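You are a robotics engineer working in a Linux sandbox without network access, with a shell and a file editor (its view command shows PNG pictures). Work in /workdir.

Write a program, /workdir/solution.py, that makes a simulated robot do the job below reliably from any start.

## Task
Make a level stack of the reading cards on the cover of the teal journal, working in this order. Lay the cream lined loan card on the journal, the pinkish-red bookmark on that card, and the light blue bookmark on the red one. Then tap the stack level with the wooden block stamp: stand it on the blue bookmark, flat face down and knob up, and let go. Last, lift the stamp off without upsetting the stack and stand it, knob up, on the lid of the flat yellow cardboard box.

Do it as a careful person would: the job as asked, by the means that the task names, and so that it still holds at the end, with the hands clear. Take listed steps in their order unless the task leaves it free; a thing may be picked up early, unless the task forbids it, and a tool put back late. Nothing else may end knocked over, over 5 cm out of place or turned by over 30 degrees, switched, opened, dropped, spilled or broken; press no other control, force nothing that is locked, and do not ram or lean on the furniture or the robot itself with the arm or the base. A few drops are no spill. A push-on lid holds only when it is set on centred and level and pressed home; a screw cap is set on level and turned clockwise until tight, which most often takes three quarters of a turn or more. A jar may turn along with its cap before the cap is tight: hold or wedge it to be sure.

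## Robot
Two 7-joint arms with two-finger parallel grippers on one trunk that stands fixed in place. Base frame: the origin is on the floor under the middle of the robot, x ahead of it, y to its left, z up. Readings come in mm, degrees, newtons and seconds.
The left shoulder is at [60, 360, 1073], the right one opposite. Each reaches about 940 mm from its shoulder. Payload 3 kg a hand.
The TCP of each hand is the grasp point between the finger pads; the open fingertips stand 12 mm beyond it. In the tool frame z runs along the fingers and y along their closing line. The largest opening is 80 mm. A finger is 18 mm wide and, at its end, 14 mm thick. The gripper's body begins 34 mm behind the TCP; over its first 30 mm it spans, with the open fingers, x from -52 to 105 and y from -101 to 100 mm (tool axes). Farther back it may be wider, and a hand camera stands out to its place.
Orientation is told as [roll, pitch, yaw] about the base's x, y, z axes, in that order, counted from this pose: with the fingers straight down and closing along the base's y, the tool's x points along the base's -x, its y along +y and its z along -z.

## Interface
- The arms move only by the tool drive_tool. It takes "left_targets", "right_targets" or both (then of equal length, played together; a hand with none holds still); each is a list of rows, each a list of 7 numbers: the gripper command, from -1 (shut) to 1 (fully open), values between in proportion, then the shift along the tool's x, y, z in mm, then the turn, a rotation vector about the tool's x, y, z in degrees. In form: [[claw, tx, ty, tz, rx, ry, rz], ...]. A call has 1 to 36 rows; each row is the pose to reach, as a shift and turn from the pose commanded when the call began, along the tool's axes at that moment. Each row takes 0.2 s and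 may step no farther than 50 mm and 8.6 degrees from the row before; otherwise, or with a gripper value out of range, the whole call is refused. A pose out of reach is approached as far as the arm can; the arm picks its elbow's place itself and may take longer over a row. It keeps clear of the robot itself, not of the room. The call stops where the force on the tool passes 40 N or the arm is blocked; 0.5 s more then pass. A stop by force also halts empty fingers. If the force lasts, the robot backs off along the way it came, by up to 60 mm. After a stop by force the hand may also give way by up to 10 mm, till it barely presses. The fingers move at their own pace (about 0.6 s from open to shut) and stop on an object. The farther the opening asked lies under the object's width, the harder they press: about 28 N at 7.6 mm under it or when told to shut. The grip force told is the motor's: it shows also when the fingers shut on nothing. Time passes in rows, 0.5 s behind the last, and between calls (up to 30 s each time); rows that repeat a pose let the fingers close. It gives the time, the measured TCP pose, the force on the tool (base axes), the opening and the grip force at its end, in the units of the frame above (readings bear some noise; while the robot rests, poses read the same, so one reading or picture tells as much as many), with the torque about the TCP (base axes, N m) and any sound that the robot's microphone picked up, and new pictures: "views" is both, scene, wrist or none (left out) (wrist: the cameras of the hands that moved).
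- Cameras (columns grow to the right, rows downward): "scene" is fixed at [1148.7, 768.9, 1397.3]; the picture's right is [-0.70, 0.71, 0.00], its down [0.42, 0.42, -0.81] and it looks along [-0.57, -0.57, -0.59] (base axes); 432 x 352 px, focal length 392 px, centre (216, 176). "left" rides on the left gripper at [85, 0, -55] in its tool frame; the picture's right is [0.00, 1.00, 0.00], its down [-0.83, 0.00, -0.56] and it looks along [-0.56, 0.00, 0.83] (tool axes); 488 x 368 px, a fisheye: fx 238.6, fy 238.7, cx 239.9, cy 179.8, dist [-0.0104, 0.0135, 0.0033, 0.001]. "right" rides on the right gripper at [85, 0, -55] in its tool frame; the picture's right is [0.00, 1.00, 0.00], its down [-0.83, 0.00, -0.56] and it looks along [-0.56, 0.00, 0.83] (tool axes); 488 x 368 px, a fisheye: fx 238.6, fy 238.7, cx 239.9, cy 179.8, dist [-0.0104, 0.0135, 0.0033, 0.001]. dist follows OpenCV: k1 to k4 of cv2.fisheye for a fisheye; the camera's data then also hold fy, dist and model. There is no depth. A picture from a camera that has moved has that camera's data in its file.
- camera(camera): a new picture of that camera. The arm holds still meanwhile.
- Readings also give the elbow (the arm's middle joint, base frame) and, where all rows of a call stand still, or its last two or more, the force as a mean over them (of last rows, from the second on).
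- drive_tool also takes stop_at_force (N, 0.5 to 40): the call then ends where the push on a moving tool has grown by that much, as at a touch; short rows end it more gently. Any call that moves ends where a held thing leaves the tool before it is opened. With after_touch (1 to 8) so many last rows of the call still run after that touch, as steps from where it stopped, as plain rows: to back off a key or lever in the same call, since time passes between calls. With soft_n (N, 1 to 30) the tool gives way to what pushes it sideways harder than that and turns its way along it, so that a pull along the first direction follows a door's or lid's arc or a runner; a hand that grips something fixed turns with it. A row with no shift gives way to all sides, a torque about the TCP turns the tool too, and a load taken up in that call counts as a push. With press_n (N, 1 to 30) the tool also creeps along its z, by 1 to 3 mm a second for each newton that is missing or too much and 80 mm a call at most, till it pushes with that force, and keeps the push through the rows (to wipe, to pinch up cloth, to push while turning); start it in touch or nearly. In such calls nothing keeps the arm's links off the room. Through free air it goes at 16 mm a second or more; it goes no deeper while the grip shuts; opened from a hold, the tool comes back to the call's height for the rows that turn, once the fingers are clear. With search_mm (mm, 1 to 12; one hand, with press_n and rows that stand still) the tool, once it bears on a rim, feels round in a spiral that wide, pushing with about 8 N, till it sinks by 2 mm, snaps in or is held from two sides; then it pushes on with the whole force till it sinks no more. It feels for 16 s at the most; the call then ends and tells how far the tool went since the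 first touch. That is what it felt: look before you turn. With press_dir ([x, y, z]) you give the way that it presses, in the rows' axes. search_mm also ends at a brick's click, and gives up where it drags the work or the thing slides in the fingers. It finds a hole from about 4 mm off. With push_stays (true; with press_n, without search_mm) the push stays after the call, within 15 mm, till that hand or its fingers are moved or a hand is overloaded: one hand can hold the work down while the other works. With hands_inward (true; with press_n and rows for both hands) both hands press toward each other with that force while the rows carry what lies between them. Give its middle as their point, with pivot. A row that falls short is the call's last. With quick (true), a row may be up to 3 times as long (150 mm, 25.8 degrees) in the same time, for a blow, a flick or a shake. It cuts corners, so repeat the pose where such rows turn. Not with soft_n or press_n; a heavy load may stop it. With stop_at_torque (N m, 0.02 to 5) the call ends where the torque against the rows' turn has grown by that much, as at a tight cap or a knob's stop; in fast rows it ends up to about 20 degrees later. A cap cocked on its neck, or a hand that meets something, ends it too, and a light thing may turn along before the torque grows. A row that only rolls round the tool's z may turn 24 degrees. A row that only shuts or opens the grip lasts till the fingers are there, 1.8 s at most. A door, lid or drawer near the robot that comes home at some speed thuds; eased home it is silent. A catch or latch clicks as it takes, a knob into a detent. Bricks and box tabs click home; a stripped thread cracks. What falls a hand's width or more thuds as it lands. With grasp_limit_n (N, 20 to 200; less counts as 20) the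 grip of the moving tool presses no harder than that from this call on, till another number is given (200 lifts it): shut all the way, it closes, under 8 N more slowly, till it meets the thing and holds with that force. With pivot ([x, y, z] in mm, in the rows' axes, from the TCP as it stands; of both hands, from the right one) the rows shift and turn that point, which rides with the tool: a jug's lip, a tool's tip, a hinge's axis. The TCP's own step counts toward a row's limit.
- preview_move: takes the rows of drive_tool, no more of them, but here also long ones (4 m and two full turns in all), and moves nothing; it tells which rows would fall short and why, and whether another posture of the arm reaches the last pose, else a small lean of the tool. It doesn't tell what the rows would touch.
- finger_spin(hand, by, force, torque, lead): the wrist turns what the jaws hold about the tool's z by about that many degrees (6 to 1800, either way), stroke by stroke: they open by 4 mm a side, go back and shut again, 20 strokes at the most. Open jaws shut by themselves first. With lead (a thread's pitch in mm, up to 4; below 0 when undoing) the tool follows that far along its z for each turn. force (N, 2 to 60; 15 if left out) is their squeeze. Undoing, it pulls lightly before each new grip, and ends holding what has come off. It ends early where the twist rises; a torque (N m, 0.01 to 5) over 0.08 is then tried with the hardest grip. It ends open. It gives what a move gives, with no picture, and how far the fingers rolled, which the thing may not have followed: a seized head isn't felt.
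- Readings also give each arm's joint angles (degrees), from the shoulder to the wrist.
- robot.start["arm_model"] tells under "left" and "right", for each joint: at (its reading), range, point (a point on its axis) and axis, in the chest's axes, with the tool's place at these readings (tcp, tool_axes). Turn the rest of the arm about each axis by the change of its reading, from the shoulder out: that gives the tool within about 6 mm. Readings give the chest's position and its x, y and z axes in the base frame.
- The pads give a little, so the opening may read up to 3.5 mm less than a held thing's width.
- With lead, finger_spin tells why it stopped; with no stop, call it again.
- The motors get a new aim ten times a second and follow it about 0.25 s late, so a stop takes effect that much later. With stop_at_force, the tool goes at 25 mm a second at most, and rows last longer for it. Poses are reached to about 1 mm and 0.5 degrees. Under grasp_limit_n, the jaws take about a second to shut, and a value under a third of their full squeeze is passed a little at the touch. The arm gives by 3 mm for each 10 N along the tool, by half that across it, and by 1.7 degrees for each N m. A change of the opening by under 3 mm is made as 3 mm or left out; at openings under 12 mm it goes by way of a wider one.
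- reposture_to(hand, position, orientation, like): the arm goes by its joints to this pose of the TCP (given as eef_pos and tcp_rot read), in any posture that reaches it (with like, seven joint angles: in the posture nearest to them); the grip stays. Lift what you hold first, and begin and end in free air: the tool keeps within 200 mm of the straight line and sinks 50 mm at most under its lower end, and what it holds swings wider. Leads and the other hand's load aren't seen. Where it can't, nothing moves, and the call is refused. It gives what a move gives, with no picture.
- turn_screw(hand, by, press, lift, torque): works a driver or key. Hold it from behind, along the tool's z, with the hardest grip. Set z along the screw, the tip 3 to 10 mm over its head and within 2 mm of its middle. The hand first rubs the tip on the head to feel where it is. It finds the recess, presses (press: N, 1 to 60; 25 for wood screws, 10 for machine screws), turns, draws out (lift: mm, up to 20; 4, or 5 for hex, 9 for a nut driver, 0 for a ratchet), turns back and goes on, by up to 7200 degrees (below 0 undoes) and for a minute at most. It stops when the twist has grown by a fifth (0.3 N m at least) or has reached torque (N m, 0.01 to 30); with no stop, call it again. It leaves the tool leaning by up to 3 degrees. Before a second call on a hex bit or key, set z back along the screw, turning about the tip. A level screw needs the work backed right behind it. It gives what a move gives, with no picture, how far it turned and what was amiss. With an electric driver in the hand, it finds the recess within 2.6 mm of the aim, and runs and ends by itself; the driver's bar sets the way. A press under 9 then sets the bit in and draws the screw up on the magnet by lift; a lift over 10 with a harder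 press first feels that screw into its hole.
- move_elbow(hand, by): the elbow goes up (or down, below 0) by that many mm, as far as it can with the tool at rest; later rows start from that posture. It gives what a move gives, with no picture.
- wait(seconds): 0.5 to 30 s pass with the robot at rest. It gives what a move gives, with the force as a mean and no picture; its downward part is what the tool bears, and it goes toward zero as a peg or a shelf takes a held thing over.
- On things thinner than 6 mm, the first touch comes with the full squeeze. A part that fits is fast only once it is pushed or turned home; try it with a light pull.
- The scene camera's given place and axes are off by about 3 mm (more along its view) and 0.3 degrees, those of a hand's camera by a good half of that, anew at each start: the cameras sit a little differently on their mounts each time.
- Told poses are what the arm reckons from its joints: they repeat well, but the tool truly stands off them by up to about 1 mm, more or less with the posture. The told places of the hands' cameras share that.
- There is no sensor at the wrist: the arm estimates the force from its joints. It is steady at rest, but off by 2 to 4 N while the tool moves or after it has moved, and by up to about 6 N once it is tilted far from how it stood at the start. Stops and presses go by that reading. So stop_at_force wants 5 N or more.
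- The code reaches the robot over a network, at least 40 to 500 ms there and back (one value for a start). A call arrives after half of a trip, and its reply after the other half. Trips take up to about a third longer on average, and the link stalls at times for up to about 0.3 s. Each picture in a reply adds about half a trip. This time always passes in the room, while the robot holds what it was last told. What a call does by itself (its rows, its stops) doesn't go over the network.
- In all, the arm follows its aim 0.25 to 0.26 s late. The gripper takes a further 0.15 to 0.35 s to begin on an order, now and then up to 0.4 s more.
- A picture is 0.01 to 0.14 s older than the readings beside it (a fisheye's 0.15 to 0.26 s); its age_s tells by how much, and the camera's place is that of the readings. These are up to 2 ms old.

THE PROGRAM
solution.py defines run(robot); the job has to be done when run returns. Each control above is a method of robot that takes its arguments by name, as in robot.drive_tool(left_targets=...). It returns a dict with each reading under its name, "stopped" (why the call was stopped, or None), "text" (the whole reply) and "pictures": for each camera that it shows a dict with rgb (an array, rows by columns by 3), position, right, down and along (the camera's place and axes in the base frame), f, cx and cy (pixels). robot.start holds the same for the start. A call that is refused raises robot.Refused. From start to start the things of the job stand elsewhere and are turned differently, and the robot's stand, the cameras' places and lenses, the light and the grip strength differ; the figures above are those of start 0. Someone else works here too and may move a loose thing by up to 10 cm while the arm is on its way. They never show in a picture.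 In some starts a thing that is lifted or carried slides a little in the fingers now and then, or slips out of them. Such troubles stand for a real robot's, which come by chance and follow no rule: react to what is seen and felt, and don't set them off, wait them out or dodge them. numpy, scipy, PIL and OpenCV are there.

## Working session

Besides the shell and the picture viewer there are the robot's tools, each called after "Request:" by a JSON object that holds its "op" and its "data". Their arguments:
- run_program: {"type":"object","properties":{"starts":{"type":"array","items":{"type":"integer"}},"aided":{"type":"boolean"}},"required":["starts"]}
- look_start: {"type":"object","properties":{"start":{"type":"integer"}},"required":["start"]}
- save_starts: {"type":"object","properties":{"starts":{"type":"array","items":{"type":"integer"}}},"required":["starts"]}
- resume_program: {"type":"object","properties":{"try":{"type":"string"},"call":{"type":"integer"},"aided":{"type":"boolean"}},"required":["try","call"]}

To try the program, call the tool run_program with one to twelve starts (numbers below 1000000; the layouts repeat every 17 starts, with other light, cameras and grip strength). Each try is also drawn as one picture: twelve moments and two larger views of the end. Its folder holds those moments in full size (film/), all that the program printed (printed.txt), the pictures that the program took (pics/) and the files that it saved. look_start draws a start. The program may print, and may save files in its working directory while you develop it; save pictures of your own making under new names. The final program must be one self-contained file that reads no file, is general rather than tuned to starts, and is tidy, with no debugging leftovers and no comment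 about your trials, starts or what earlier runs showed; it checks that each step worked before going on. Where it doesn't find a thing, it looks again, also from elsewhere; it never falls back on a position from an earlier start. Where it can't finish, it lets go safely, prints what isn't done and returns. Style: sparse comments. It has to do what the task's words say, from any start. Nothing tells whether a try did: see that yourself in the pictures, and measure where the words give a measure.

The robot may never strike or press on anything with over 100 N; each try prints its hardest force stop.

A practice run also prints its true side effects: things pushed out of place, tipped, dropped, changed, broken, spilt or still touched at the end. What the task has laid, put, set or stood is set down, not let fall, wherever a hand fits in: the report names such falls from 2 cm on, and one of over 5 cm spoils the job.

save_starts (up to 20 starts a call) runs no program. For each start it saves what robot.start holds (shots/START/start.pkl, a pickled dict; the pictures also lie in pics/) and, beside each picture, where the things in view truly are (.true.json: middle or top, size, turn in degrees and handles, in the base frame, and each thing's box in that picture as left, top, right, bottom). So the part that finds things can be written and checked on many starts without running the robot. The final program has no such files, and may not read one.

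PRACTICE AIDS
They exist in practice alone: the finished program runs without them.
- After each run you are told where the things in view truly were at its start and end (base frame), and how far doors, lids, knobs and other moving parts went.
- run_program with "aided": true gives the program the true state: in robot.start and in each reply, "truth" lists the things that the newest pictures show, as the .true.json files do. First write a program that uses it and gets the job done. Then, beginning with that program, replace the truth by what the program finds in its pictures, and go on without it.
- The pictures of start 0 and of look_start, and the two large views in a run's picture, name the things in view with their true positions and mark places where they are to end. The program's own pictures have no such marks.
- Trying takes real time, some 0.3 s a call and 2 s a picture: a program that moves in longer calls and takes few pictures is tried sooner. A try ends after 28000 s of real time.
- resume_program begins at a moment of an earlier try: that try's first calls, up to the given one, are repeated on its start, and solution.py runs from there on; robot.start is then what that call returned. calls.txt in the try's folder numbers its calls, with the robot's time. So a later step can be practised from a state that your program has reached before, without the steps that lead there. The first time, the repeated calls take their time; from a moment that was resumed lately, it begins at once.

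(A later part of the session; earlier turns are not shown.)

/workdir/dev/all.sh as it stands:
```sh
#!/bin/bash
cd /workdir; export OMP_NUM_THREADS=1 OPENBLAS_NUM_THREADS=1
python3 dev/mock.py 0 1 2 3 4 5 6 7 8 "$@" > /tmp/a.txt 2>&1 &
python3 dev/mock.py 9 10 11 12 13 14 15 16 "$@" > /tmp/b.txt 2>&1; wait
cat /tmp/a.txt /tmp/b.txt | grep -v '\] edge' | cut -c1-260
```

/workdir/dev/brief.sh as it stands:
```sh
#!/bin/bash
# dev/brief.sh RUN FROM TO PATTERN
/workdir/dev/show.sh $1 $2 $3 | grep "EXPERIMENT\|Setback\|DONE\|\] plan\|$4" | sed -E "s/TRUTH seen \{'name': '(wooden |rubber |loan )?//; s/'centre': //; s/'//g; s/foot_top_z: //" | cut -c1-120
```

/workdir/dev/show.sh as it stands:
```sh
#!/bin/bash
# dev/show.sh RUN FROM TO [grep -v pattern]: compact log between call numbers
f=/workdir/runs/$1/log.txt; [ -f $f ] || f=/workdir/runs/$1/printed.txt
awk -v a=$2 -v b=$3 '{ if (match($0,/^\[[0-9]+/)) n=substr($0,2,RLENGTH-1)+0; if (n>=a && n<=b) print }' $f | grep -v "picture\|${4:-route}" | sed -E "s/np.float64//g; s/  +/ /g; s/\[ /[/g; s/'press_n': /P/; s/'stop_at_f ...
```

```bash
cd /workdir && time dev/all.sh -s 7 | cut -c1-200 | head -24
```

```text
0 calls 252 pics 59 sim 430s cpu 29s margin 4 | caL1 caL1 reL2 blL9 stL18 stL6 faL11 UPR0 faR20 faR3 UPR0 stR2 | ['lay [0.] [674. 190. 777.] -48']
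1 calls 209 pics 47 sim 357s cpu 22s margin 16 | caL1 caL1 reL2 blL2 stL5 faL15 faL3 UPR0 stL2 stR14 | ['lay [0.] [597.  61. 777.] -66']
2 calls 247 pics 59 sim 419s cpu 19s margin 11 | caL1 caL1 reR2 blR2 stR3 faL7 UPR0 stL2 stR7 faR9 UPR0 stR3 | ['lay [2.1] [583.  39. 777.] -78']
3 calls 365 pics 91 sim 622s cpu 49s margin 11 | caL2 caL4 reL2 blL4 blR23 blR2 stL18 stR6 faR16 faR5 UPR0 stR2 faR8 faR1 UPR0 stR2 | ['lay [0.] [680. -43. 777.] -99']
4 calls 207 pics 45 sim 383s cpu 23s margin 16 | caL5 caL1 caL2 caL1 reL18 blL7 stL2 stR9 | ['lay [0.] [646. 173. 777.] -93']
5 calls 417 pics 106 sim 700s cpu 45s margin 13 | caL1 caL1 reL8 blL3 stL3 faL6 UPR0 faL8 faL3 faL2 UPR0 stL3 faL13 faL2 UPR0 stL2 faL12 faL2 UPR0 stL2 stR15 | ['lay [0.1] [576. 189. 777.] -86']
6 calls 214 pics 47 sim 376s cpu 22s margin 15 | caL1 caL1 reL3 blL3 stL11 stR10 faR14 faR2 UPR0 stR2 | ['lay [0.1] [782.  88. 777.] 2']
7 calls 356 pics 89 sim 611s cpu 61s margin 15 | caL1 caL1 caL6 caL1 caL1 reL2 blL5 stL3 stR9 faL15 faL6 UPR0 stR7 faR8 UPR0 stR2 | ['lay [0.] [633. 193. 777.] -98']
8 calls 245 pics 60 sim 422s cpu 23s margin 12 | caL1 caL1 reL2 blL7 stL2 faL8 UPR0 stL2 faR9 UPR0 stR3 stR4 | ['lay [0.2] [660. 181. 777.] 4']
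9 calls 272 pics 63 sim 469s cpu 29s margin 21 | caL1 caL2 reL4 blR8 stL8 stR6 faR12 faR2 UPR0 faR12 faR2 UPR0 stR2 | ['lay [0.] [691. -29. 777.] -116']
10 calls 147 pics 30 sim 263s cpu 13s margin 17 | caL1 caL1 reL2 blR9 stL8 stR8 | ['lay [0.] [615. 172. 777.] -120']
11 calls 649 pics 169 sim 1120s cpu 98s margin 10 | caL2 caL1 caL15 caL2 reL2 blL3 stL1 faL14 faL16 faR8 UPR0 stR4 faL8 UPR0 stL2 faL8 UPR0 stL2 faL11 UPR0 stL2 faL8 UPR0 stL2 stL7 faR16 faR2 UPR0 stR
12 calls 252 pics 66 sim 427s cpu 21s margin 9 | caL1 caL1 reL9 reR11 blR6 stL9 stL6 faR9 UPR0 stR2 | ['lay [0.3] [695. 105. 777.] -17']
13 calls 492 pics 132 sim 793s cpu 47s margin 5 | caL1 caL4 caL3 reL2 blL8 blR11 stR2 faR10 UPR0 stR3 faR9 UPR0 stR3 stR4 faR17 faR4 UPR0 stR2 faR17 faR5 UPR0 stR2 faL8 UPR0 stL3 | ['lay [0.4] [616. 1
14 calls 380 pics 100 sim 627s cpu 30s margin 12 | caL6 caL1 caL0 reL4 blL15 blL7 stL2 faL8 UPR0 stL2 faL5 UPR0 stL2 stL4 faL14 faR7 UPR0 stR2 | ['lay [3.] [652. 278. 777.] -104']
15 calls 155 pics 30 sim 309s cpu 16s margin 0 | caL1 caL0 reL2 blL7 stL2 stR20 | ['lay [0.4] [648. 195. 777.] 0']
16 calls 300 pics 75 sim 499s cpu 26s margin 10 | caL2 caL2 caL0 reL3 blL3 blL8 stL10 stL7 faR18 faL6 UPR0 stL5 stR7 | ['lay [3.] [653. 242. 777.] -112'] Setback: the left arm has no way to go
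real	5m20.905s
user	10m14.872s
sys	0m4.416s
```

Request:
{"op": "run_program", "data": {"starts": [83,84,85,86,87,88,89,90,91,92,93,94]}}

```text
start 83: the program ran to its end; ended at 395 s after 180 calls; force stops 0; side effects: none; picture: runs/021_start83/film.png
truly, at the start (base frame, mm): loan card middle [657.0, 466.0, 760.0], turned 75.0 degrees; hand-bound journal middle [648.0, 194.0, 769.0], turned 90.0 degrees; wooden bookmark middle [583.0, 50.0, 761.0], turned -64.0 degrees; wooden bookmark middle [649.0, -228.0, 761.0], turned 150.0 degrees; rubber stamp middle [746.0, 369.0, 796.0], turned 83.0 degrees; book plate box middle [842.0, -377.0, 771.0], turned -58.0 degrees; tag embosser lever middle [924.0, -132.0, 979.0], turned to -0.0 degrees (shut 0.0, open 70.0); press-on nail set middle [795.0, 356.0, 771.0], turned -84.0 degrees; badge press lever middle [930.0, 120.0, 1064.0], turned to -0.0 degrees (shut 0.0, open 70.0); press-on nail set middle [840.0, 361.0, 771.0], turned -80.0 degrees; badge middle [846.0, -10.0, 763.0], turned -84.0 degrees
truly, at the end (base frame, mm): loan card middle [645.0, 190.0, 778.0], turned 1.0 degrees; hand-bound journal middle [648.0, 194.0, 769.0], turned 90.0 degrees; wooden bookmark middle [645.0, 190.0, 780.0], turned 0.0 degrees; wooden bookmark middle [647.0, 190.0, 783.0], turned 0.0 degrees; rubber stamp middle [839.0, -376.0, 818.0], turned -119.0 degrees; book plate box middle [842.0, -377.0, 771.0], turned -58.0 degrees
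truly, parts that move: tag embosser lever turns from 0 (shut) to 70 (open) degrees: -0 at the start, -0 to -0 on the way, -0 at the end; badge press lever turns from 0 (shut) to 70 (open) degrees: -0 at the start, -0 to -0 on the way, -0 at the end; badge press ram slides from -1 (shut) to 34 (open) mm: -0 at the start, -0 to -0 on the way, -0 at the end; badge press die slide slides from 0 (shut) to 65 (open) mm: 0 at the start, 0 to 0 on the way, 0 at the end; nail lamp 60 second button slides from 0 (shut) to 3 (open) mm: -0 at the start, -0 to -0 on the way, -0 at the end; nail lamp 30 second button slides from 0 (shut) to 3 (open) mm: -0 at the start, -0 to -0 on the way, -0 at the end; nail lamp tray slides from 0 (shut) to 120 (open) mm: 0 at the start, 0 to 0 on the way, 0 at the end; tag embosser ram slides from -1 (shut) to 30 (open) mm: -0 at the start, -0 to -0 on the way, -0 at the end

start 84: the program ran to its end; ended at 515 s after 229 calls; force stops 0; side effects: none; picture: runs/021_start84/film.png
truly, at the start (base frame, mm): loan card middle [708.0, 402.0, 760.0], turned -157.0 degrees; hand-bound journal middle [653.0, 242.0, 769.0], turned 127.0 degrees; wooden bookmark middle [630.0, -84.0, 761.0], turned 155.0 degrees; wooden bookmark middle [580.0, -180.0, 761.0], turned -173.0 degrees; rubber stamp middle [835.0, -91.0, 796.0], turned 75.0 degrees; book plate box middle [640.0, -300.0, 771.0], turned -108.0 degrees; tag embosser lever middle [870.0, -312.0, 979.0], turned to -0.0 degrees (shut 0.0, open 70.0); press-on nail set middle [847.0, 193.0, 771.0], turned -96.0 degrees; badge press lever middle [929.0, -67.0, 1064.0], turned to -0.0 degrees (shut 0.0, open 70.0); tag embosser ram middle [885.0, -313.0, 824.0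], slid to -0.0 (shut -1.0, open 30.0); badge middle [819.0, -176.0, 763.0], turned -96.0 degrees; press-on nail set middle [892.0, 189.0, 771.0], turned -92.0 degrees; leather tag middle [815.0, -402.0, 762.0], turned -96.0 degrees; badge middle [886.0, -183.0, 763.0], turned -87.0 degrees; press-on nail set middle [937.0, 184.0, 771.0], turned -88.0 degrees; badge press ram middle [951.0, -69.0, 853.0], slid to -0.0 (shut -1.0, open 34.0)
truly, at the end (base frame, mm): loan card middle [654.0, 247.0, 778.0], turned 43.0 degrees; hand-bound journal middle [653.0, 242.0, 769.0], turned 127.0 degrees; wooden bookmark middle [653.0, 242.0, 780.0], turned -137.0 degrees; wooden bookmark middle [654.0, 241.0, 783.0], turned -137.0 degrees; rubber stamp middle [640.0, -301.0, 818.0], turned 131.0 degrees; book plate box middle [640.0, -300.0, 771.0], turned -108.0 degrees
truly, parts that move: tag embosser lever turns from 0 (shut) to 70 (open) degrees: -0 at the start, -0 to -0 on the way, -0 at the end; badge press lever turns from 0 (shut) to 70 (open) degrees: -0 at the start, -0 to -0 on the way, -0 at the end; tag embosser ram slides from -1 (shut) to 30 (open) mm: -0 at the start, -0 to -0 on the way, -0 at the end; badge press ram slides from -1 (shut) to 34 (open) mm: -0 at the start, -0 to -0 on the way, -0 at the end; nail lamp 60 second button slides from 0 (shut) to 3 (open) mm: -0 at the start, -0 to -0 on the way, -0 at the end; nail lamp 30 second button slides from 0 (shut) to 3 (open) mm: -0 at the start, -0 to -0 on the way, -0 at the end; badge press die slide slides from 0 (shut) to 65 (open) mm: 0 at the start, 0 to 0 on the way, 0 at the end; book press hand wheel turns from 0 (shut) to 1080 (open) degrees: 0 at the start, 0 to 0 on the way, 0 at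 the end
Setback: the place for the stamp does not keep still

start 85: the program ran to its end; ended at 337 s after 156 calls; force stops 0; side effects: none; picture: runs/021_start85/film.png
truly, at the start (base frame, mm): loan card middle [584.0, 507.0, 760.0], turned 117.0 degrees; hand-bound journal middle [674.0, 190.0, 769.0], turned -137.0 degrees; wooden bookmark middle [663.0, -33.0, 761.0], turned 132.0 degrees; wooden bookmark middle [623.0, -285.0, 761.0], turned -65.0 degrees; rubber stamp middle [871.0, 451.0, 796.0], turned 42.0 degrees; book plate box middle [787.0, -142.0, 771.0], turned 3.0 degrees; tag embosser lever middle [941.0, -147.0, 979.0], turned to -0.0 degrees (shut 0.0, open 70.0); press-on nail set middle [817.0, 343.0, 771.0], turned -84.0 degrees; badge middle [864.0, -24.0, 763.0], turned -84.0 degrees; leather tag middle [906.0, -246.0, 762.0], turned -84.0 degrees; press-on nail set middle [862.0, 348.0, 771.0], turned -80.0 degrees
truly, at the end (base frame, mm): loan card middle [670.0, 189.0, 778.0], turned 133.0 degrees; hand-bound journal middle [674.0, 190.0, 769.0], turned -137.0 degrees; wooden bookmark middle [669.0, 189.0, 780.0], turned 133.0 degrees; wooden bookmark middle [671.0, 187.0, 783.0], turned -47.0 degrees; rubber stamp middle [783.0, -140.0, 818.0], turned -23.0 degrees; book plate box middle [788.0, -142.0, 771.0], turned 3.0 degrees
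truly, parts that move: tag embosser lever turns from 0 (shut) to 70 (open) degrees: -0 at the start, -0 to -0 on the way, -0 at the end; badge press lever turns from 0 (shut) to 70 (open) degrees: -0 at the start, -0 to -0 on the way, -0 at the end; badge press ram slides from -1 (shut) to 34 (open) mm: -0 at the start, -0 to -0 on the way, -0 at the end; badge press die slide slides from 0 (shut) to 65 (open) mm: 0 at the start, 0 to 0 on the way, 0 at the end; nail lamp 60 second button slides from 0 (shut) to 3 (open) mm: -0 at the start, -0 to -0 on the way, -0 at the end; nail lamp 30 second button slides from 0 (shut) to 3 (open) mm: -0 at the start, -0 to -0 on the way, -0 at the end; nail lamp tray slides from 0 (shut) to 120 (open) mm: 0 at the start, 0 to 0 on the way, 0 at the end; tag embosser ram slides from -1 (shut) to 30 (open) mm: -0 at the start, -0 to -0 on the way, -0 at the end

start 86: the program ran to its end; ended at 379 s after 168 calls; force stops 1, the hardest at 40 N; side effects: none; picture: runs/021_start86/film.png
truly, at the start (base frame, mm): loan card middle [729.0, 492.0, 760.0], turned 121.0 degrees; hand-bound journal middle [598.0, 61.0, 769.0], turned 24.0 degrees; wooden bookmark middle [596.0, -91.0, 761.0], turned 0.0 degrees; wooden bookmark middle [590.0, -194.0, 761.0], turned 128.0 degrees; rubber stamp middle [883.0, 119.0, 796.0], turned -136.0 degrees; book plate box middle [735.0, -437.0, 771.0], turned 123.0 degrees; tag embosser lever middle [863.0, -251.0, 979.0], turned to -0.0 degrees (shut 0.0, open 70.0); press-on nail set middle [822.0, 253.0, 771.0], turned -94.0 degrees; leather tag middle [812.0, -343.0, 762.0], turned -94.0 degrees; press-on nail set middle [867.0, 250.0, 771.0], turned -90.0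 degrees; tag embosser ram middle [878.0, -252.0, 824.0], slid to -0.0 (shut -1.0, open 30.0); press-on nail set middle [912.0, 246.0, 771.0], turned -86.0 degrees; badge middle [807.0, -117.0, 763.0], turned -94.0 degrees; leather tag middle [906.0, -350.0, 762.0], turned -89.0 degrees; badge press lever middle [913.0, -4.0, 1064.0], turned to -0.0 degrees (shut 0.0, open 70.0); badge middle [875.0, -122.0, 763.0], turned -85.0 degrees
truly, at the end (base frame, mm): loan card middle [598.0, 64.0, 778.0], turned 113.0 degrees; hand-bound journal middle [598.0, 61.0, 769.0], turned 24.0 degrees; wooden bookmark middle [598.0, 64.0, 780.0], turned -66.0 degrees; wooden bookmark middle [598.0, 66.0, 783.0], turned 114.0 degrees; rubber stamp middle [731.0, -438.0, 818.0], turned -26.0 degrees; book plate box middle [735.0, -437.0, 771.0], turned 123.0 degrees
truly, parts that move: tag embosser lever turns from 0 (shut) to 70 (open) degrees: -0 at the start, -0 to -0 on the way, -0 at the end; tag embosser ram slides from -1 (shut) to 30 (open) mm: -0 at the start, -0 to -0 on the way, -0 at the end; badge press lever turns from 0 (shut) to 70 (open) degrees: -0 at the start, -0 to -0 on the way, -0 at the end; book press hand wheel turns from 0 (shut) to 1080 (open) degrees: 0 at the start, 0 to 0 on the way, 0 at the end; book press platen slides from -1 (shut) to 40 (open) mm: 0 at the start, 0 to 0 on the way, 0 at the end; badge press ram slides from -1 (shut) to 34 (open) mm: -0 at the start, -0 to -0 on the way, -0 at the end; badge press die slide slides from 0 (shut) to 65 (open) mm: 0 at the start, 0 to 0 on the way, 0 at the end; nail lamp 60 second button slides from 0 (shut) to 3 (open) mm: -0 at the start, -0 to -0 on the way, -0 at the end

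start 87: the program ran to its end; ended at 288 s after 140 calls; force stops 0; side effects: none; picture: runs/021_start87/film.png
truly, at the start (base frame, mm): loan card middle [608.0, 291.0, 760.0], turned -142.0 degrees; hand-bound journal middle [583.0, 38.0, 769.0], turned -168.0 degrees; wooden bookmark middle [730.0, -98.0, 761.0], turned 81.0 degrees; wooden bookmark middle [614.0, -247.0, 761.0], turned -125.0 degrees; rubber stamp middle [781.0, 82.0, 796.0], turned -140.0 degrees; book plate box middle [708.0, -484.0, 771.0], turned 22.0 degrees; press-on nail set middle [800.0, 286.0, 771.0], turned -86.0 degrees; press-on nail set middle [845.0, 289.0, 771.0], turned -82.0 degrees; badge press lever middle [928.0, 45.0, 1064.0], turned to -0.0 degrees (shut 0.0, open 70.0); press-on nail set middle [890.0, 293.0, 771.0], turned -78.0 degrees; badge press ram middle [949.0, 46.0, 853.0], slid to -0.0 (shut -1.0, open 34.0)
truly, at the end (base frame, mm): loan card middle [580.0, 43.0, 778.0], turned 102.0 degrees; hand-bound journal middle [583.0, 38.0, 769.0], turned -168.0 degrees; wooden bookmark middle [580.0, 42.0, 780.0], turned 102.0 degrees; wooden bookmark middle [580.0, 42.0, 783.0], turned -79.0 degrees; rubber stamp middle [707.0, -483.0, 818.0], turned -100.0 degrees; book plate box middle [708.0, -484.0, 771.0], turned 22.0 degrees
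truly, parts that move: badge press lever turns from 0 (shut) to 70 (open) degrees: -0 at the start, -0 to -0 on the way, -0 at the end; badge press ram slides from -1 (shut) to 34 (open) mm: -0 at the start, -0 to -0 on the way, -0 at the end; badge press die slide slides from 0 (shut) to 65 (open) mm: 0 at the start, 0 to 0 on the way, 0 at the end; tag embosser lever turns from 0 (shut) to 70 (open) degrees: -0 at the start, -0 to -0 on the way, -0 at the end; nail lamp 60 second button slides from 0 (shut) to 3 (open) mm: -0 at the start, -0 to -0 on the way, -0 at the end; nail lamp 30 second button slides from 0 (shut) to 3 (open) mm: -0 at the start, -0 to -0 on the way, -0 at the end; nail lamp tray slides from 0 (shut) to 120 (open) mm: 0 at the start, 0 to 0 on the way, 0 at the end; photo printer ribbon lid turns from 0 (shut) to 100 (open) degrees: -0 at the start, -0 to -0 on the way, -0 at the end

start 88: the program ran to its end; ended at 320 s after 148 calls; force stops 0; side effects: none; picture: runs/021_start88/film.png
truly, at the start (base frame, mm): loan card middle [698.0, 347.0, 760.0], turned 164.0 degrees; hand-bound journal middle [680.0, -44.0, 769.0], turned 172.0 degrees; wooden bookmark middle [560.0, 49.0, 761.0], turned 94.0 degrees; wooden bookmark middle [659.0, -194.0, 761.0], turned 117.0 degrees; rubber stamp middle [871.0, 282.0, 796.0], turned -151.0 degrees; book plate box middle [664.0, -463.0, 771.0], turned 124.0 degrees; press-on nail set middle [830.0, 186.0, 771.0], turned -96.0 degrees; press-on nail set middle [875.0, 181.0, 771.0], turned -92.0 degrees; press-on nail set middle [919.0, 177.0, 771.0], turned -88.0 degrees; badge press lever middle [914.0, -73.0, 1064.0], turned to -0.0 degrees (shut 0.0, open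 70.0); tag embosser lever middle [856.0, -319.0, 979.0], turned to -0.0 degrees (shut 0.0, open 70.0); nail lamp 60 second button middle [1011.0, 294.0, 852.0], slid to -0.0 (shut 0.0, open 3.0); nail lamp 30 second button middle [1019.0, 374.0, 852.0], slid to -0.0 (shut 0.0, open 3.0); badge press ram middle [935.0, -76.0, 853.0], slid to -0.0 (shut -1.0, open 34.0); badge middle [804.0, -183.0, 763.0], turned -96.0 degrees
truly, at the end (base frame, mm): loan card middle [681.0, -44.0, 778.0], turned 82.0 degrees; hand-bound journal middle [680.0, -44.0, 769.0], turned 172.0 degrees; wooden bookmark middle [677.0, -44.0, 780.0], turned 82.0 degrees; wooden bookmark middle [675.0, -52.0, 783.0], turned 82.0 degrees; rubber stamp middle [664.0, -465.0, 818.0], turned 63.0 degrees; book plate box middle [664.0, -463.0, 771.0], turned 124.0 degrees
truly, parts that move: badge press lever turns from 0 (shut) to 70 (open) degrees: -0 at the start, -0 to -0 on the way, -0 at the end; tag embosser lever turns from 0 (shut) to 70 (open) degrees: -0 at the start, -0 to -0 on the way, -0 at the end; nail lamp 60 second button slides from 0 (shut) to 3 (open) mm: -0 at the start, -0 to -0 on the way, -0 at the end; nail lamp 30 second button slides from 0 (shut) to 3 (open) mm: -0 at the start, -0 to -0 on the way, -0 at the end; badge press ram slides from -1 (shut) to 34 (open) mm: -0 at the start, -0 to -0 on the way, -0 at the end; badge press die slide slides from 0 (shut) to 65 (open) mm: 0 at the start, 0 to 0 on the way, 0 at the end; nail lamp tray slides from 0 (shut) to 120 (open) mm: 0 at the start, 0 to 0 on the way, 0 at the end; tag embosser ram slides from -1 (shut) to 30 (open) mm: -0 at the start, -0 to -0 on the way, -0 at the end

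start 89: the program ran to its end; ended at 710 s after 322 calls; force stops 0; side effects: none; picture: runs/021_start89/film.png
truly, at the start (base frame, mm): loan card middle [728.0, 483.0, 760.0], turned -45.0 degrees; hand-bound journal middle [646.0, 172.0, 769.0], turned 177.0 degrees; wooden bookmark middle [745.0, 149.0, 761.0], turned 93.0 degrees; wooden bookmark middle [697.0, -178.0, 761.0], turned 116.0 degrees; rubber stamp middle [791.0, 144.0, 796.0], turned 175.0 degrees; book plate box middle [661.0, -404.0, 771.0], turned 92.0 degrees; tag embosser lever middle [885.0, -196.0, 979.0], turned to -0.0 degrees (shut 0.0, open 70.0); tag embosser ram middle [900.0, -195.0, 824.0], slid to -0.0 (shut -1.0, open 30.0); badge middle [812.0, -70.0, 763.0], turned -87.0 degrees; badge press lever middle [903.0, 56.0, 1064.0], turned to -0.0 degrees (shut 0.0, open 70.0); leather tag middle [846.0, -294.0, 762.0], turned -87.0 degrees; badge middle [880.0, -66.0, 763.0], turned -78.0 degrees; badge press ram middle [925.0, 57.0, 853.0], slid to -0.0 (shut -1.0, open 34.0); leather tag middle [941.0, -288.0, 762.0], turned -82.0 degrees; phone middle [804.0, 811.0, 764.0], turned -81.0 degrees; badge middle [948.0, -62.0, 763.0], turned -69.0 degrees
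truly, at the end (base frame, mm): loan card middle [646.0, 177.0, 778.0], turned -93.0 degrees; hand-bound journal middle [646.0, 172.0, 769.0], turned 177.0 degrees; wooden bookmark middle [647.0, 176.0, 780.0], turned 88.0 degrees; wooden bookmark middle [646.0, 173.0, 783.0], turned 88.0 degrees; rubber stamp middle [660.0, -404.0, 818.0], turned 126.0 degrees; book plate box middle [661.0, -404.0, 771.0], turned 92.0 degrees
truly, parts that move: tag embosser lever turns from 0 (shut) to 70 (open) degrees: -0 at the start, -0 to -0 on the way, -0 at the end; tag embosser ram slides from -1 (shut) to 30 (open) mm: -0 at the start, -0 to -0 on the way, -0 at the end; badge press lever turns from 0 (shut) to 70 (open) degrees: -0 at the start, -0 to -0 on the way, -0 at the end; badge press ram slides from -1 (shut) to 34 (open) mm: -0 at the start, -0 to -0 on the way, -0 at the end; badge press die slide slides from 0 (shut) to 65 (open) mm: 0 at the start, 0 to 0 on the way, 0 at the end; nail lamp 60 second button slides from 0 (shut) to 3 (open) mm: -0 at the start, -0 to -0 on the way, -0 at the end; nail lamp 30 second button slides from 0 (shut) to 3 (open) mm: -0 at the start, -0 to -0 on the way, -0 at the end; book press hand wheel turns from 0 (shut) to 1080 (open) degrees: 0 at the start, 0 to 0 on the way, 0 at the end
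Setback: the red slipped from the fingers
Setback: the red slipped from the fingers
Setback: the stamp slipped from the fingers

start 90: the program ran to its end; ended at 365 s after 156 calls; force stops 0; side effects: none; picture: runs/021_start90/film.png
truly, at the start (base frame, mm): loan card middle [582.0, 425.0, 760.0], turned -47.0 degrees; hand-bound journal middle [577.0, 189.0, 769.0], turned -175.0 degrees; wooden bookmark middle [608.0, -41.0, 761.0], turned 169.0 degrees; wooden bookmark middle [577.0, -162.0, 761.0], turned 172.0 degrees; rubber stamp middle [813.0, 108.0, 796.0], turned -79.0 degrees; book plate box middle [731.0, -477.0, 771.0], turned 128.0 degrees; tag embosser lever middle [868.0, -197.0, 979.0], turned to -0.0 degrees (shut 0.0, open 70.0); leather tag middle [824.0, -292.0, 762.0], turned -90.0 degrees; tag embosser ram middle [883.0, -197.0, 824.0], slid to -0.0 (shut -1.0, open 30.0); badge middle [803.0, -68.0, 763.0], turned -90.0 degrees; badge middle [871.0, -67.0, 763.0], turned -81.0 degrees; leather tag middle [919.0, -292.0, 762.0], turned -85.0 degrees; badge press lever middle [901.0, 53.0, 1064.0], turned to -0.0 degrees (shut 0.0, open 70.0); press-on nail set middle [792.0, 302.0, 771.0], turned -90.0 degrees
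truly, at the end (base frame, mm): loan card middle [579.0, 189.0, 778.0], turned -85.0 degrees; hand-bound journal middle [577.0, 189.0, 769.0], turned -175.0 degrees; wooden bookmark middle [577.0, 189.0, 780.0], turned 95.0 degrees; wooden bookmark middle [576.0, 190.0, 783.0], turned 95.0 degrees; rubber stamp middle [729.0, -481.0, 818.0], turned -111.0 degrees; book plate box middle [731.0, -477.0, 771.0], turned 128.0 degrees
truly, parts that move: tag embosser lever turns from 0 (shut) to 70 (open) degrees: -0 at the start, -0 to -0 on the way, -0 at the end; tag embosser ram slides from -1 (shut) to 30 (open) mm: -0 at the start, -0 to -0 on the way, -0 at the end; badge press lever turns from 0 (shut) to 70 (open) degrees: -0 at the start, -0 to -0 on the way, -0 at the end; badge press ram slides from -1 (shut) to 34 (open) mm: -0 at the start, -0 to -0 on the way, -0 at the end; badge press die slide slides from 0 (shut) to 65 (open) mm: 0 at the start, 0 to 0 on the way, 0 at the end; nail lamp 60 second button slides from 0 (shut) to 3 (open) mm: -0 at the start, -0 to -0 on the way, -0 at the end; nail lamp 30 second button slides from 0 (shut) to 3 (open) mm: -0 at the start, -0 to -0 on the way, -0 at the end; book press hand wheel turns from 0 (shut) to 1080 (open) degrees: 0 at the start, 0 to 0 on the way, 0 at the end

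start 91: the program ran to its end; ended at 1533 s after 701 calls; force stops 1, the hardest at 40 N; side effects: none; picture: runs/021_start91/film.png
truly, at the start (base frame, mm): loan card middle [672.0, 365.0, 760.0], turned -28.0 degrees; hand-bound journal middle [784.0, 87.0, 769.0], turned 92.0 degrees; wooden bookmark middle [706.0, -89.0, 761.0], turned 60.0 degrees; wooden bookmark middle [613.0, -189.0, 761.0], turned 178.0 degrees; rubber stamp middle [939.0, 163.0, 796.0], turned 145.0 degrees; book plate box middle [753.0, -336.0, 771.0], turned -12.0 degrees; press-on nail set middle [828.0, 264.0, 771.0], turned -88.0 degrees; press-on nail set middle [873.0, 266.0, 771.0], turned -84.0 degrees; badge press lever middle [945.0, 19.0, 1064.0], turned to -0.0 degrees (shut 0.0, open 70.0); press-on nail set middle [918.0, 268.0, 771.0], turned -80.0 degrees
truly, at the end (base frame, mm): loan card middle [782.0, 83.0, 778.0], turned 2.0 degrees; hand-bound journal middle [784.0, 87.0, 769.0], turned 92.0 degrees; wooden bookmark middle [783.0, 85.0, 780.0], turned -177.0 degrees; wooden bookmark middle [787.0, 86.0, 783.0], turned -177.0 degrees; rubber stamp middle [753.0, -335.0, 818.0], turned 26.0 degrees; book plate box middle [754.0, -335.0, 771.0], turned -12.0 degrees
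truly, parts that move: badge press lever turns from 0 (shut) to 70 (open) degrees: -0 at the start, -0 to -0 on the way, -0 at the end; badge press ram slides from -1 (shut) to 34 (open) mm: -0 at the start, -0 to -0 on the way, -0 at the end; badge press die slide slides from 0 (shut) to 65 (open) mm: 0 at the start, 0 to 0 on the way, 0 at the end; tag embosser lever turns from 0 (shut) to 70 (open) degrees: -0 at the start, -0 to -0 on the way, -0 at the end; nail lamp 60 second button slides from 0 (shut) to 3 (open) mm: -0 at the start, -0 to -0 on the way, -0 at the end; nail lamp 30 second button slides from 0 (shut) to 3 (open) mm: -0 at the start, -0 to -0 on the way, -0 at the end; nail lamp tray slides from 0 (shut) to 120 (open) mm: 0 at the start, 0 to 0 on the way, 0 at the end; tag embosser ram slides from -1 (shut) to 30 (open) mm: -0 at the start, -0 to -0 on the way, -0 at the end
Setback: the red slipped from the fingers
Setback: the red slipped from the fingers
Setback: the stamp slipped from the fingers
Setback: the stamp slipped from the fingers
Setback: not found: fallen stamp
Setback: there is no way to handle the fallen stamp
Setback: there is no way to handle the fallen stamp
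Setback: there is no way to handle the fallen stamp
Setback: the stamp slipped from the fingers
Setback: the fallen stamp slipped from the fingers
Setback: the stamp slipped from the fingers

start 92: the program ran to its end; ended at 358 s after 146 calls; force stops 0; side effects: none; picture: runs/021_start92/film.png
truly, at the start (base frame, mm): loan card middle [602.0, 357.0, 760.0], turned -145.0 degrees; hand-bound journal middle [632.0, 194.0, 769.0], turned -8.0 degrees; wooden bookmark middle [698.0, 17.0, 761.0], turned 90.0 degrees; wooden bookmark middle [719.0, -131.0, 761.0], turned -55.0 degrees; rubber stamp middle [803.0, 90.0, 796.0], turned 45.0 degrees; book plate box middle [714.0, -349.0, 771.0], turned 46.0 degrees; tag embosser lever middle [905.0, -181.0, 979.0], turned to -0.0 degrees (shut 0.0, open 70.0); badge middle [840.0, -51.0, 763.0], turned -89.0 degrees; leather tag middle [862.0, -276.0, 762.0], turned -89.0 degrees; tag embosser ram middle [921.0, -180.0, 824.0], slid to -0.0 (shut -1.0, open 30.0); press-on nail set middle [826.0, 319.0, 771.0], turned -89.0 degrees; badge middle [907.0, -51.0, 763.0], turned -80.0 degrees; press-on nail set middle [871.0, 319.0, 771.0], turned -85.0 degrees; badge press lever middle [937.0, 70.0, 1064.0], turned to -0.0 degrees (shut 0.0, open 70.0); leather tag middle [957.0, -275.0, 762.0], turned -84.0 degrees; press-on nail set middle [916.0, 319.0, 771.0], turned -81.0 degrees
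truly, at the end (base frame, mm): loan card middle [627.0, 200.0, 778.0], turned 81.0 degrees; hand-bound journal middle [632.0, 194.0, 769.0], turned -8.0 degrees; wooden bookmark middle [630.0, 199.0, 780.0], turned 82.0 degrees; wooden bookmark middle [631.0, 202.0, 783.0], turned 81.0 degrees; rubber stamp middle [717.0, -350.0, 818.0], turned 102.0 degrees; book plate box middle [715.0, -350.0, 771.0], turned 46.0 degrees
truly, parts that move: tag embosser lever turns from 0 (shut) to 70 (open) degrees: -0 at the start, -0 to -0 on the way, -0 at the end; tag embosser ram slides from -1 (shut) to 30 (open) mm: -0 at the start, -0 to -0 on the way, -0 at the end; badge press lever turns from 0 (shut) to 70 (open) degrees: -0 at the start, -0 to -0 on the way, -0 at the end; badge press ram slides from -1 (shut) to 34 (open) mm: -0 at the start, -0 to -0 on the way, -0 at the end; badge press die slide slides from 0 (shut) to 65 (open) mm: 0 at the start, 0 to 0 on the way, 0 at the end; nail lamp 60 second button slides from 0 (shut) to 3 (open) mm: -0 at the start, -0 to -0 on the way, -0 at the end; nail lamp 30 second button slides from 0 (shut) to 3 (open) mm: -0 at the start, -0 to -0 on the way, -0 at the end; book press hand wheel turns from 0 (shut) to 1080 (open) degrees: 0 at the start, 0 to 0 on the way, 0 at the end

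start 93: the program ran to its end; ended at 334 s after 159 calls; force stops 0; side effects: none; picture: runs/021_start93/film.png
truly, at the start (base frame, mm): loan card middle [612.0, 364.0, 760.0], turned -21.0 degrees; hand-bound journal middle [661.0, 181.0, 769.0], turned -86.0 degrees; wooden bookmark middle [677.0, -33.0, 761.0], turned -60.0 degrees; wooden bookmark middle [680.0, -164.0, 761.0], turned -164.0 degrees; rubber stamp middle [815.0, 91.0, 796.0], turned -103.0 degrees; book plate box middle [723.0, -297.0, 771.0], turned -149.0 degrees; press-on nail set middle [809.0, 284.0, 771.0], turned -91.0 degrees; press-on nail set middle [854.0, 283.0, 771.0], turned -87.0 degrees; tag embosser lever middle [873.0, -218.0, 979.0], turned to -0.0 degrees (shut 0.0, open 70.0); press-on nail set middle [899.0, 282.0, 771.0], turned -83.0 degrees; badge press lever middle [912.0, 32.0, 1064.0], turned to -0.0 degrees (shut 0.0, open 70.0); leather tag middle [826.0, -312.0, 762.0], turned -91.0 degrees; badge press ram middle [934.0, 31.0, 853.0], slid to -0.0 (shut -1.0, open 34.0); nail lamp 60 second button middle [982.0, 405.0, 852.0], slid to -0.0 (shut 0.0, open 3.0); tag embosser ram middle [888.0, -218.0, 824.0], slid to -0.0 (shut -1.0, open 30.0); badge press die slide middle [927.0, 31.0, 787.0], slid to 0.0 (shut 0.0, open 65.0)
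truly, at the end (base frame, mm): loan card middle [659.0, 182.0, 778.0], turned 4.0 degrees; hand-bound journal middle [661.0, 181.0, 769.0], turned -86.0 degrees; wooden bookmark middle [660.0, 181.0, 780.0], turned 4.0 degrees; wooden bookmark middle [660.0, 180.0, 783.0], turned -176.0 degrees; rubber stamp middle [723.0, -299.0, 818.0], turned 151.0 degrees; book plate box middle [723.0, -297.0, 771.0], turned -149.0 degrees
truly, parts that move: tag embosser lever turns from 0 (shut) to 70 (open) degrees: -0 at the start, -0 to -0 on the way, -0 at the end; badge press lever turns from 0 (shut) to 70 (open) degrees: -0 at the start, -0 to -0 on the way, -0 at the end; badge press ram slides from -1 (shut) to 34 (open) mm: -0 at the start, -0 to -0 on the way, -0 at the end; nail lamp 60 second button slides from 0 (shut) to 3 (open) mm: -0 at the start, -0 to -0 on the way, -0 at the end; tag embosser ram slides from -1 (shut) to 30 (open) mm: -0 at the start, -0 to -0 on the way, -0 at the end; badge press die slide slides from 0 (shut) to 65 (open) mm: 0 at the start, 0 to 0 on the way, 0 at the end; nail lamp 30 second button slides from 0 (shut) to 3 (open) mm: -0 at the start, -0 to -0 on the way, -0 at the end; book press hand wheel turns from 0 (shut) to 1080 (open) degrees: 0 at the start, 0 to 0 on the way, 0 at the end

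start 94: the program ran to its end; ended at 471 s after 220 calls; force stops 0; side effects: none; picture: runs/021_start94/film.png
truly, at the start (base frame, mm): loan card middle [711.0, 399.0, 760.0], turned 50.0 degrees; hand-bound journal middle [691.0, -30.0, 769.0], turned 154.0 degrees; wooden bookmark middle [579.0, -28.0, 761.0], turned 84.0 degrees; wooden bookmark middle [622.0, -214.0, 761.0], turned -148.0 degrees; rubber stamp middle [738.0, 307.0, 796.0], turned 178.0 degrees; book plate box middle [626.0, -469.0, 771.0], turned 14.0 degrees; tag embosser lever middle [894.0, -282.0, 979.0], turned to -0.0 degrees (shut 0.0, open 70.0); badge middle [835.0, -150.0, 763.0], turned -92.0 degrees; leather tag middle [846.0, -375.0, 762.0], turned -92.0 degrees; tag embosser ram middle [910.0, -283.0, 824.0], slid to -0.0 (shut -1.0, open 30.0); badge middle [902.0, -152.0, 763.0], turned -83.0 degrees; press-on nail set middle [838.0, 220.0, 771.0], turned -92.0 degrees; badge press lever middle [937.0, -33.0, 1064.0], turned to -0.0 degrees (shut 0.0, open 70.0); leather tag middle [941.0, -379.0, 762.0], turned -87.0 degrees
truly, at the end (base frame, mm): loan card middle [691.0, -30.0, 778.0], turned -115.0 degrees; hand-bound journal middle [691.0, -30.0, 769.0], turned 154.0 degrees; wooden bookmark middle [691.0, -30.0, 780.0], turned 65.0 degrees; wooden bookmark middle [690.0, -28.0, 783.0], turned -115.0 degrees; rubber stamp middle [625.0, -470.0, 818.0], turned -130.0 degrees; book plate box middle [626.0, -469.0, 771.0], turned 15.0 degrees
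truly, parts that move: tag embosser lever turns from 0 (shut) to 70 (open) degrees: -0 at the start, -0 to -0 on the way, -0 at the end; tag embosser ram slides from -1 (shut) to 30 (open) mm: -0 at the start, -0 to -0 on the way, -0 at the end; badge press lever turns from 0 (shut) to 70 (open) degrees: -0 at the start, -0 to -0 on the way, -0 at the end; badge press ram slides from -1 (shut) to 34 (open) mm: -0 at the start, -0 to -0 on the way, -0 at the end; nail lamp 60 second button slides from 0 (shut) to 3 (open) mm: -0 at the start, -0 to -0 on the way, -0 at the end; nail lamp 30 second button slides from 0 (shut) to 3 (open) mm: -0 at the start, -0 to -0 on the way, -0 at the end; badge press die slide slides from 0 (shut) to 65 (open) mm: 0 at the start, 0 to 0 on the way, 0 at the end; book press hand wheel turns from 0 (shut) to 1080 (open) degrees: 0 at the start, 0 to 0 on the way, 0 at the end
Setback: the card slipped from the fingers
```

```bash
cd /workdir && ls runs | grep 021 | tr '\n' ' '
grep -n "Setback" runs/021_start84/log.txt; dev/brief.sh 021_start84 0 400 "zzz"
```

```text
021_start83 021_start84 021_start85 021_start86 021_start87 021_start88 021_start89 021_start90 021_start91 021_start92 021_start93 021_start94 309:[153 343s] Setback: the place for the stamp does not keep still
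[26] plan card left 1 [0 0 13 270 0 0] 80 [671 406 760] -20
[37] plan card left 0.8 [0 0 13 0 0 0] 20 [616 499 760] -10
[41] plan card left 0.5 [0 0 13 0 0 0] 20 [616 499 760] -10
[68] plan card left 0.3 [0 0 13 90 0 0] 80 [652 240 778] 37
[78] plan card left 0.2 [0 0 13 90 0 0] 80 [655 242 778] 36
[88] DONE 1
[88] plan red left 3 [0 0 12 180 0 0] 52 [653 243 779] 43
[106] DONE 2
[106] plan blue left 3.4 [0 0 12 0 0 0] 52 [652 239 782] 43
[124] DONE 3
[124] plan stamp left 9.8 [0 0 60 255 40 0] 60 [653 238 785] 44
[153] Setback: the place for the stamp does not keep still
[188] plan stamp left 5.5 [0 0 60 345 0 0] 60 [653 238 785] 43
[191] plan stamp left 1.9 [0 0 60 345 0 0] 60 [653 238 785] 43
[204] DONE 4
[204] plan stamp left 6.9 [0 0 60 15 -40 0] 60 [638 -302 782] 132
[223] DONE 5
```

```bash
cd /workdir && dev/brief.sh 021_start91 0 800 "zzz"
```

```text
[26] plan card left 1.3 [0 0 13 90 0 0] 80 [629 325 760] 16
[38] plan card left 1.5 [-25 0 13 90 0 0] 20 [564 324 760] 16
[49] plan card left 1.3 [-25 0 13 90 0 0] 20 [564 325 760] 16
[80] DONE 1
[80] plan red left 3 [0 0 12 0 0 0] 52 [780 84 778] 2
[90] Setback: the red slipped from the fingers
[117] plan red left 9.9 [0 0 12 180 0 0] 52 [782 84 778] 182
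[129] Setback: the red slipped from the fingers
[156] plan red left 11 [-40 0 12 180 0 0] 52 [783 83 778] 2
[177] plan red left 2.9 [-20 0 12 180 0 0] 52 [781 85 778] 3
[194] DONE 2
[194] plan blue left 4.8 [-40 0 12 180 0 0] 52 [785 85 781] 3
[211] DONE 3
[211] plan stamp left 15.6 [0 0 60 195 40 0] 60 [788 85 784] 183
[219] Setback: the stamp slipped from the fingers
[246] plan stamp left 24 [0 0 60 45 -50 0] 60 [787 86 784] 183
[250] plan stamp left 16 [0 0 60 30 -50 0] 60 [787 86 784] 183
[256] Setback: the stamp slipped from the fingers
[283] plan fallen stamp left 25.1 [28 3 67 215 25 0] 42 [724 306 760] 92
[293] Setback: not found: fallen stamp
[319] plan fallen stamp left 44.4 [-25 31 30 270 25 0] 42 [725 276 760] 92
[330] Setback: there is no way to handle the fallen stamp
[364] plan fallen stamp left 52.6 [-26 31 23 270 25 0] 42 [724 306 760] 92
[374] Setback: there is no way to handle the fallen stamp
[408] plan fallen stamp left 25.7 [29 0 62 0 -25 0] 42 [724 306 760] 92
[412] plan fallen stamp left 40.9 [-26 31 23 270 25 0] 42 [697 215 760] 2
[419] plan fallen stamp left 43.9 [-26 31 36 270 25 0] 42 [697 215 760] 2
[426] Setback: there is no way to handle the fallen stamp
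[460] plan fallen stamp left 47.9 [-24 31 34 270 25 0] 42 [725 276 760] 92
[471] plan fallen stamp left 42 [-25 31 24 270 25 0] 42 [724 306 760] 92
[488] plan fallen stamp left 2.8 [26 0 38 0 -36 0] 42 [730 332 780] 155
[491] plan fallen stamp left 2.1 [26 0 18 0 -38 0] 42 [727 328 780] 152
[505] plan stamp left 3.3 [0 0 60 285 0 0] 60 [788 86 784] 3
[521] DONE 4
[521] plan stamp right 10.1 [0 0 60 195 -30 0] 60 [754 -337 782] 289
[532] Setback: the stamp slipped from the fingers
[560] plan fallen stamp right 19 [-25 -23 24 270 12 0] 42 [740 -144 760] 182
[563] plan fallen stamp right 12.2 [-25 26 21 270 0 0] 42 [740 -144 760] 182
[583] plan fallen stamp right 3.3 [26 0 34 0 -37 0] 42 [716 -143 780] 184
[585] plan fallen stamp right 2.5 [26 0 20 0 -38 0] 42 [717 -142 780] 184
[591] Setback: the fallen stamp slipped from the fingers
[618] plan fallen stamp right 10.2 [26 0 17 0 -38 0] 42 [697 -144 780] 184
[635] plan stamp right 1.8 [0 0 60 240 0 0] 60 [754 -337 782] 228
[641] Setback: the stamp slipped from the fingers
[667] plan stamp right 6.8 [0 0 60 120 0 0] 60 [754 -337 782] 229
[687] DONE 5
```

```bash
cd /workdir && dev/show.sh 021_start84 124 166 zzzz | cut -c1-150
```

```text
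[124] flat journal 0.87 0.88 [653.2 238.9 760.5] 36.5 
[124] flat journal 0.75 0.88 [653.2 238.9 760.5] 36.5 
[124] flat journal 0.46 0.29 [638.9 226.5 760.5] 126.6 
[124] flat blue 0.98 0.93 [653 237.9 781.8] 43.5 
[124] flat blue 0.86 0.93 [652.9 237.9 781.8] 43.5 
[124] DONE 3
[124] plan stamp left 9.8 [0 0 60 255 40 0] 60 [653 238 785] 44
[124] route 1 [[652, 239, 864, 43], [723, 85, 869, 6], [793, -69, 874, -32]] 2.4 47.0
[125] l 19 [792.7 -69.2 874 -32 39.8 -0.1] gap 51.8 F [0 0 -2] q [21 58 11 74 -24 9 14] 
[126] l 5 [792.7 -69.2 873.9 -32.1 39.8 -0.2] gap 59.8 F [0 0 -2] q [21 58 11 74 -24 9 14] 
[127] stamp 0.63 [834 -91 820.5 0 0 75 ]
[128] l 1 [800.4 -75.5 863.9 -29.9 40.1 0.2] gap 59.8 F [2 1 0] q [23 61 8 70 -24 10 17] 
[129] l 12 {S6} [830.8 -92.7 819.9 -29.8 40 -0.2] gap 59.8 F [2 0 -2] q [24 78 12 44 -21 18 10] 
[130] l 5 [830.9 -92.7 819.7 -29.8 40 -0.2] gap 23.2 F [2 0 -2] q [24 78 12 44 -21 18 10] 
[131] l 4 [831.3 -92.5 844.1 -29.8 40 -0.2] gap 23.2 F [2 0 0] q [24 74 12 49 -21 18 11] 
[131] route 210 [[831, -92, 865, -30], [792, 73, 865, -61], [653, 238, 865, -61]] 30 9.0
[132] l 12 [779.4 87.7 865.7 -61.7 40.1 0.2] gap 23.2 F [2 -3 -1] q [-24 63 50 93 -27 17 -40] 
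[133] l 12 [653.8 238 865.6 -61.3 39.9 -0.2] gap 23.2 F [2 -1 -1] q [-57 52 59 128 -30 9 -47] 
[134] flat journal 0.61 0.51 [647 246.8 760.5] 37.5 
[134] flat journal 0.5 0.55 [647 246.7 760.5] 37.5 
[134] flat journal 0.43 0.89 [603.4 299.5 760.5] 43.4 
[134] route 210 [[654, 238, 866, -61], [729, 268, 865, -61], [603, 298, 865, -55]] 37.3 87.0
[135] l 15 [602.8 298.2 864.2 -54.7 39.7 0.2] gap 22.8 F [2 0 -1] q [-68 46 60 140 -30 2 -47] 
[136] route 210 [[603, 298, 864, -55], [688, 298, 904, -55], [573, 298, 944, -55]] 48.9 136.0
[137] l 15 [572.8 298.5 944.1 -54.8 40.1 0.2] gap 22.8 F [2 0 -2] q [-87 42 81 147 -27 9 -44] 
[138] flat journal 0.49 0.8 [651.7 241.6 760.5] 36.6 
[138] route 210 [[573, 298, 944, -55], [688, 298, 904, -55], [603, 298, 864, -55]] 48.9 136.0
[139] l 15 [603.2 298.7 864.6 -54.6 39.4 0.1] gap 22.8 F [2 -1 -1] q [-68 46 60 140 -29 2 -47] 
[139] route 210 [[603, 299, 865, -55], [727, 270, 865, -61], [651, 241, 865, -61]] 37.4 88.0
[140] l 15 [651.2 240.1 865.3 -61.3 39.9 0.2] gap 22.8 F [2 0 -1] q [-57 52 59 129 -29 8 -48] 
[141] flat journal 0.63 0.5 [649.6 243.7 760.5] 37.9 
[141] flat journal 0.51 0.4 [645.8 247.5 760.5] 36.4 
[141] flat journal 0.44 0.89 [603.5 299.4 760.5] 43.3 
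[141] route 210 [[651, 240, 865, -61], [727, 269, 865, -61], [603, 298, 865, -55]] 37.5 88.0
[142] l 15 [602.9 298.5 863.5 -54.5 40.2 -0.1] gap 22.8 F [1 -1 -1] q [-68 47 61 140 -28 1 -48] 
[143] route 210 [[603, 298, 864, -55], [688, 298, 904, -55], [573, 298, 944, -55]] 49 136.0
[144] l 15 [573.5 299 943.6 -54.6 40.2 -0.1] gap 22.8 F [2 1 -1] q [-87 43 80 147 -28 9 -44] 
[145] flat journal 0.51 0.8 [651.9 241.2 760.5] 36.6 
[145] route 210 [[574, 299, 944, -55], [688, 299, 904, -55], [603, 298, 864, -55]] 48.7 136.0
[146] l 15 [603.2 298 864.1 -54.6 40.2 -0.1] gap 22.8 F [1 -1 0] q [-68 47 61 140 -30 1 -46] 
[146] route 210 [[603, 298, 864, -55], [727, 269, 864, -61], [652, 240, 865, -61]] 37.4 88.0
[147] l 15 [651.4 240.2 864.5 -61.2 40 -0.2] gap 22.4 F [2 0 -1] q [-57 52 59 128 -30 8 -48] 
[148] flat journal 0.62 0.47 [649.8 243.5 760.5] 37.7 
[148] flat journal 0.5 0.43 [645.7 247.5 760.5] 36 
[148] flat journal 0.44 0.89 [603.5 299.2 760.5] 43.4 
[148] route 210 [[651, 240, 864, -61], [727, 269, 865, -61], [603, 298, 865, -55]] 37.4 88.0
[149] l 15 [603.4 298.9 864.9 -54.9 40 0.3] gap 22.4 F [1 1 -1] q [-68 47 61 140 -30 2 -47] 
[150] route 210 [[603, 299, 865, -55], [688, 299, 905, -55], [573, 299, 945, -55]] 49 136.0
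[151] l 15 [573.8 298.7 944.7 -54.7 40.1 0 ] gap 22.4 F [1 1 -2] q [-87 42 81 147 -27 9 -44] 
[152] flat journal 0.48 0.79 [651.8 241.3 760.5] 36.6 
[152] route 210 [[574, 299, 945, -55], [689, 299, 905, -55], [603, 299, 865, -55]] 48.8 135.0
[153] l 15 [603.6 299.1 865.2 -54.8 40 0.7] gap 22.4 F [2 1 -2] q [-68 46 60 140 -29 1 -47] 
[153] Setback: the place for the stamp does not keep still
[153] route 210 [[604, 299, 865, -55], [726, 371, 853, -55], [649, 443, 840, -111]] 39.6 117.0
[154] l 21 [649.2 443.1 840 -111 40.2 -0.4] gap 22.4 F [1 -4 1] q [-69 72 67 95 -30 74 -107] 
[156] l 1 [649 443.1 836.6 -111.2 39.9 0.2] gap 22.4 F [2 -1 1] q [-69 72 67 95 -30 73 -107] 
[157] l 3 {S6} [649.2 442.4 826.6 -111.2 39.9 0.2] gap 22.4 F [2 -2 2] q [-68 72 66 95 -31 73 -108] 
[158] l 21 {S5} [649.5 442.7 821.9 -111.1 39.9 -0 ] gap 22.4 F [2 0 1] q [-68 73 66 95 -31 73 -108] T6
[159] l 1 [649.4 442.6 821.9 -111.1 39.9 -0 ] gap 22.4 F [2 -1 0] q [-68 73 66 95 -31 73 -108] 
[160] l 5 [649.4 442.6 821.9 -111.1 39.9 -0 ] gap 60.4 F [2 -1 1] q [-68 73 66 95 -31 73 -108] 
[161] l 8 [666.2 484.6 876.3 -111.1 39.9 -0 ] gap 60.4 F [2 -3 0] q [-68 70 68 87 -28 81 -110] 
[162] stamp 0.64 [657.8 436.6 820.5 0 0 -1 ]
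[163] l 6 [677.8 514.9 914.2 -111.1 39.9 -0 ] gap 60.4 F [1 -1 0] q [-66 68 68 79 -26 88 -112] 
[164] l 6 [677.1 515.2 964.3 -111.1 39.9 -0 ] gap 60.4 F [2 -1 0] q [-67 66 72 78 -24 92 -110] 
[164] route 150 [[677, 515, 994, -111], [549, 543, 1042, 0], [420, 570, 1090, 0]] 14.7 146.0
[165] l 14 [594 533 1025.1 -38.5 14.1 -0.2] gap 60.4 F [2 0 0] q [-104 25 87 125 -18 47 -46] 
[166] l 13 [419.5 570.5 1060.6 -0.1 -0.2 0 ] gap 60.4 F [0 -3 1] q [-145 44 122 141 -38 71 1] 
[166] left reposture [419.7 569.7 1060.1 0 -0 -0.1] [-30 -22 -1 143 -0 59 -30] like [-30 -22 0 143 -0 59 -30] None
```

```bash
cd /workdir && cat dev/looks.py; OMP_NUM_THREADS=1 python3 dev/looks.py 021_start84 134 136 138
```

```text
import sys,pickle,numpy as np
from PIL import Image
ims=[]
for a in sys.argv[1:]:
    if '_' in a: run=a
    else: ims.append(Image.fromarray(np.asarray(pickle.load(open(f'/workdir/runs/{run}/look{int(a):03d}.pkl','rb'))['picture']['rgb'])))
c=min(3,len(ims)); S=Image.new('RGB',(488*c,368*((len(ims)+c-1)//c)))
for k,i in enumerate(ims): S.paste(i,(488*(k%c),368*(k//c)))
S.save('/workdir/dev/o.png')
```

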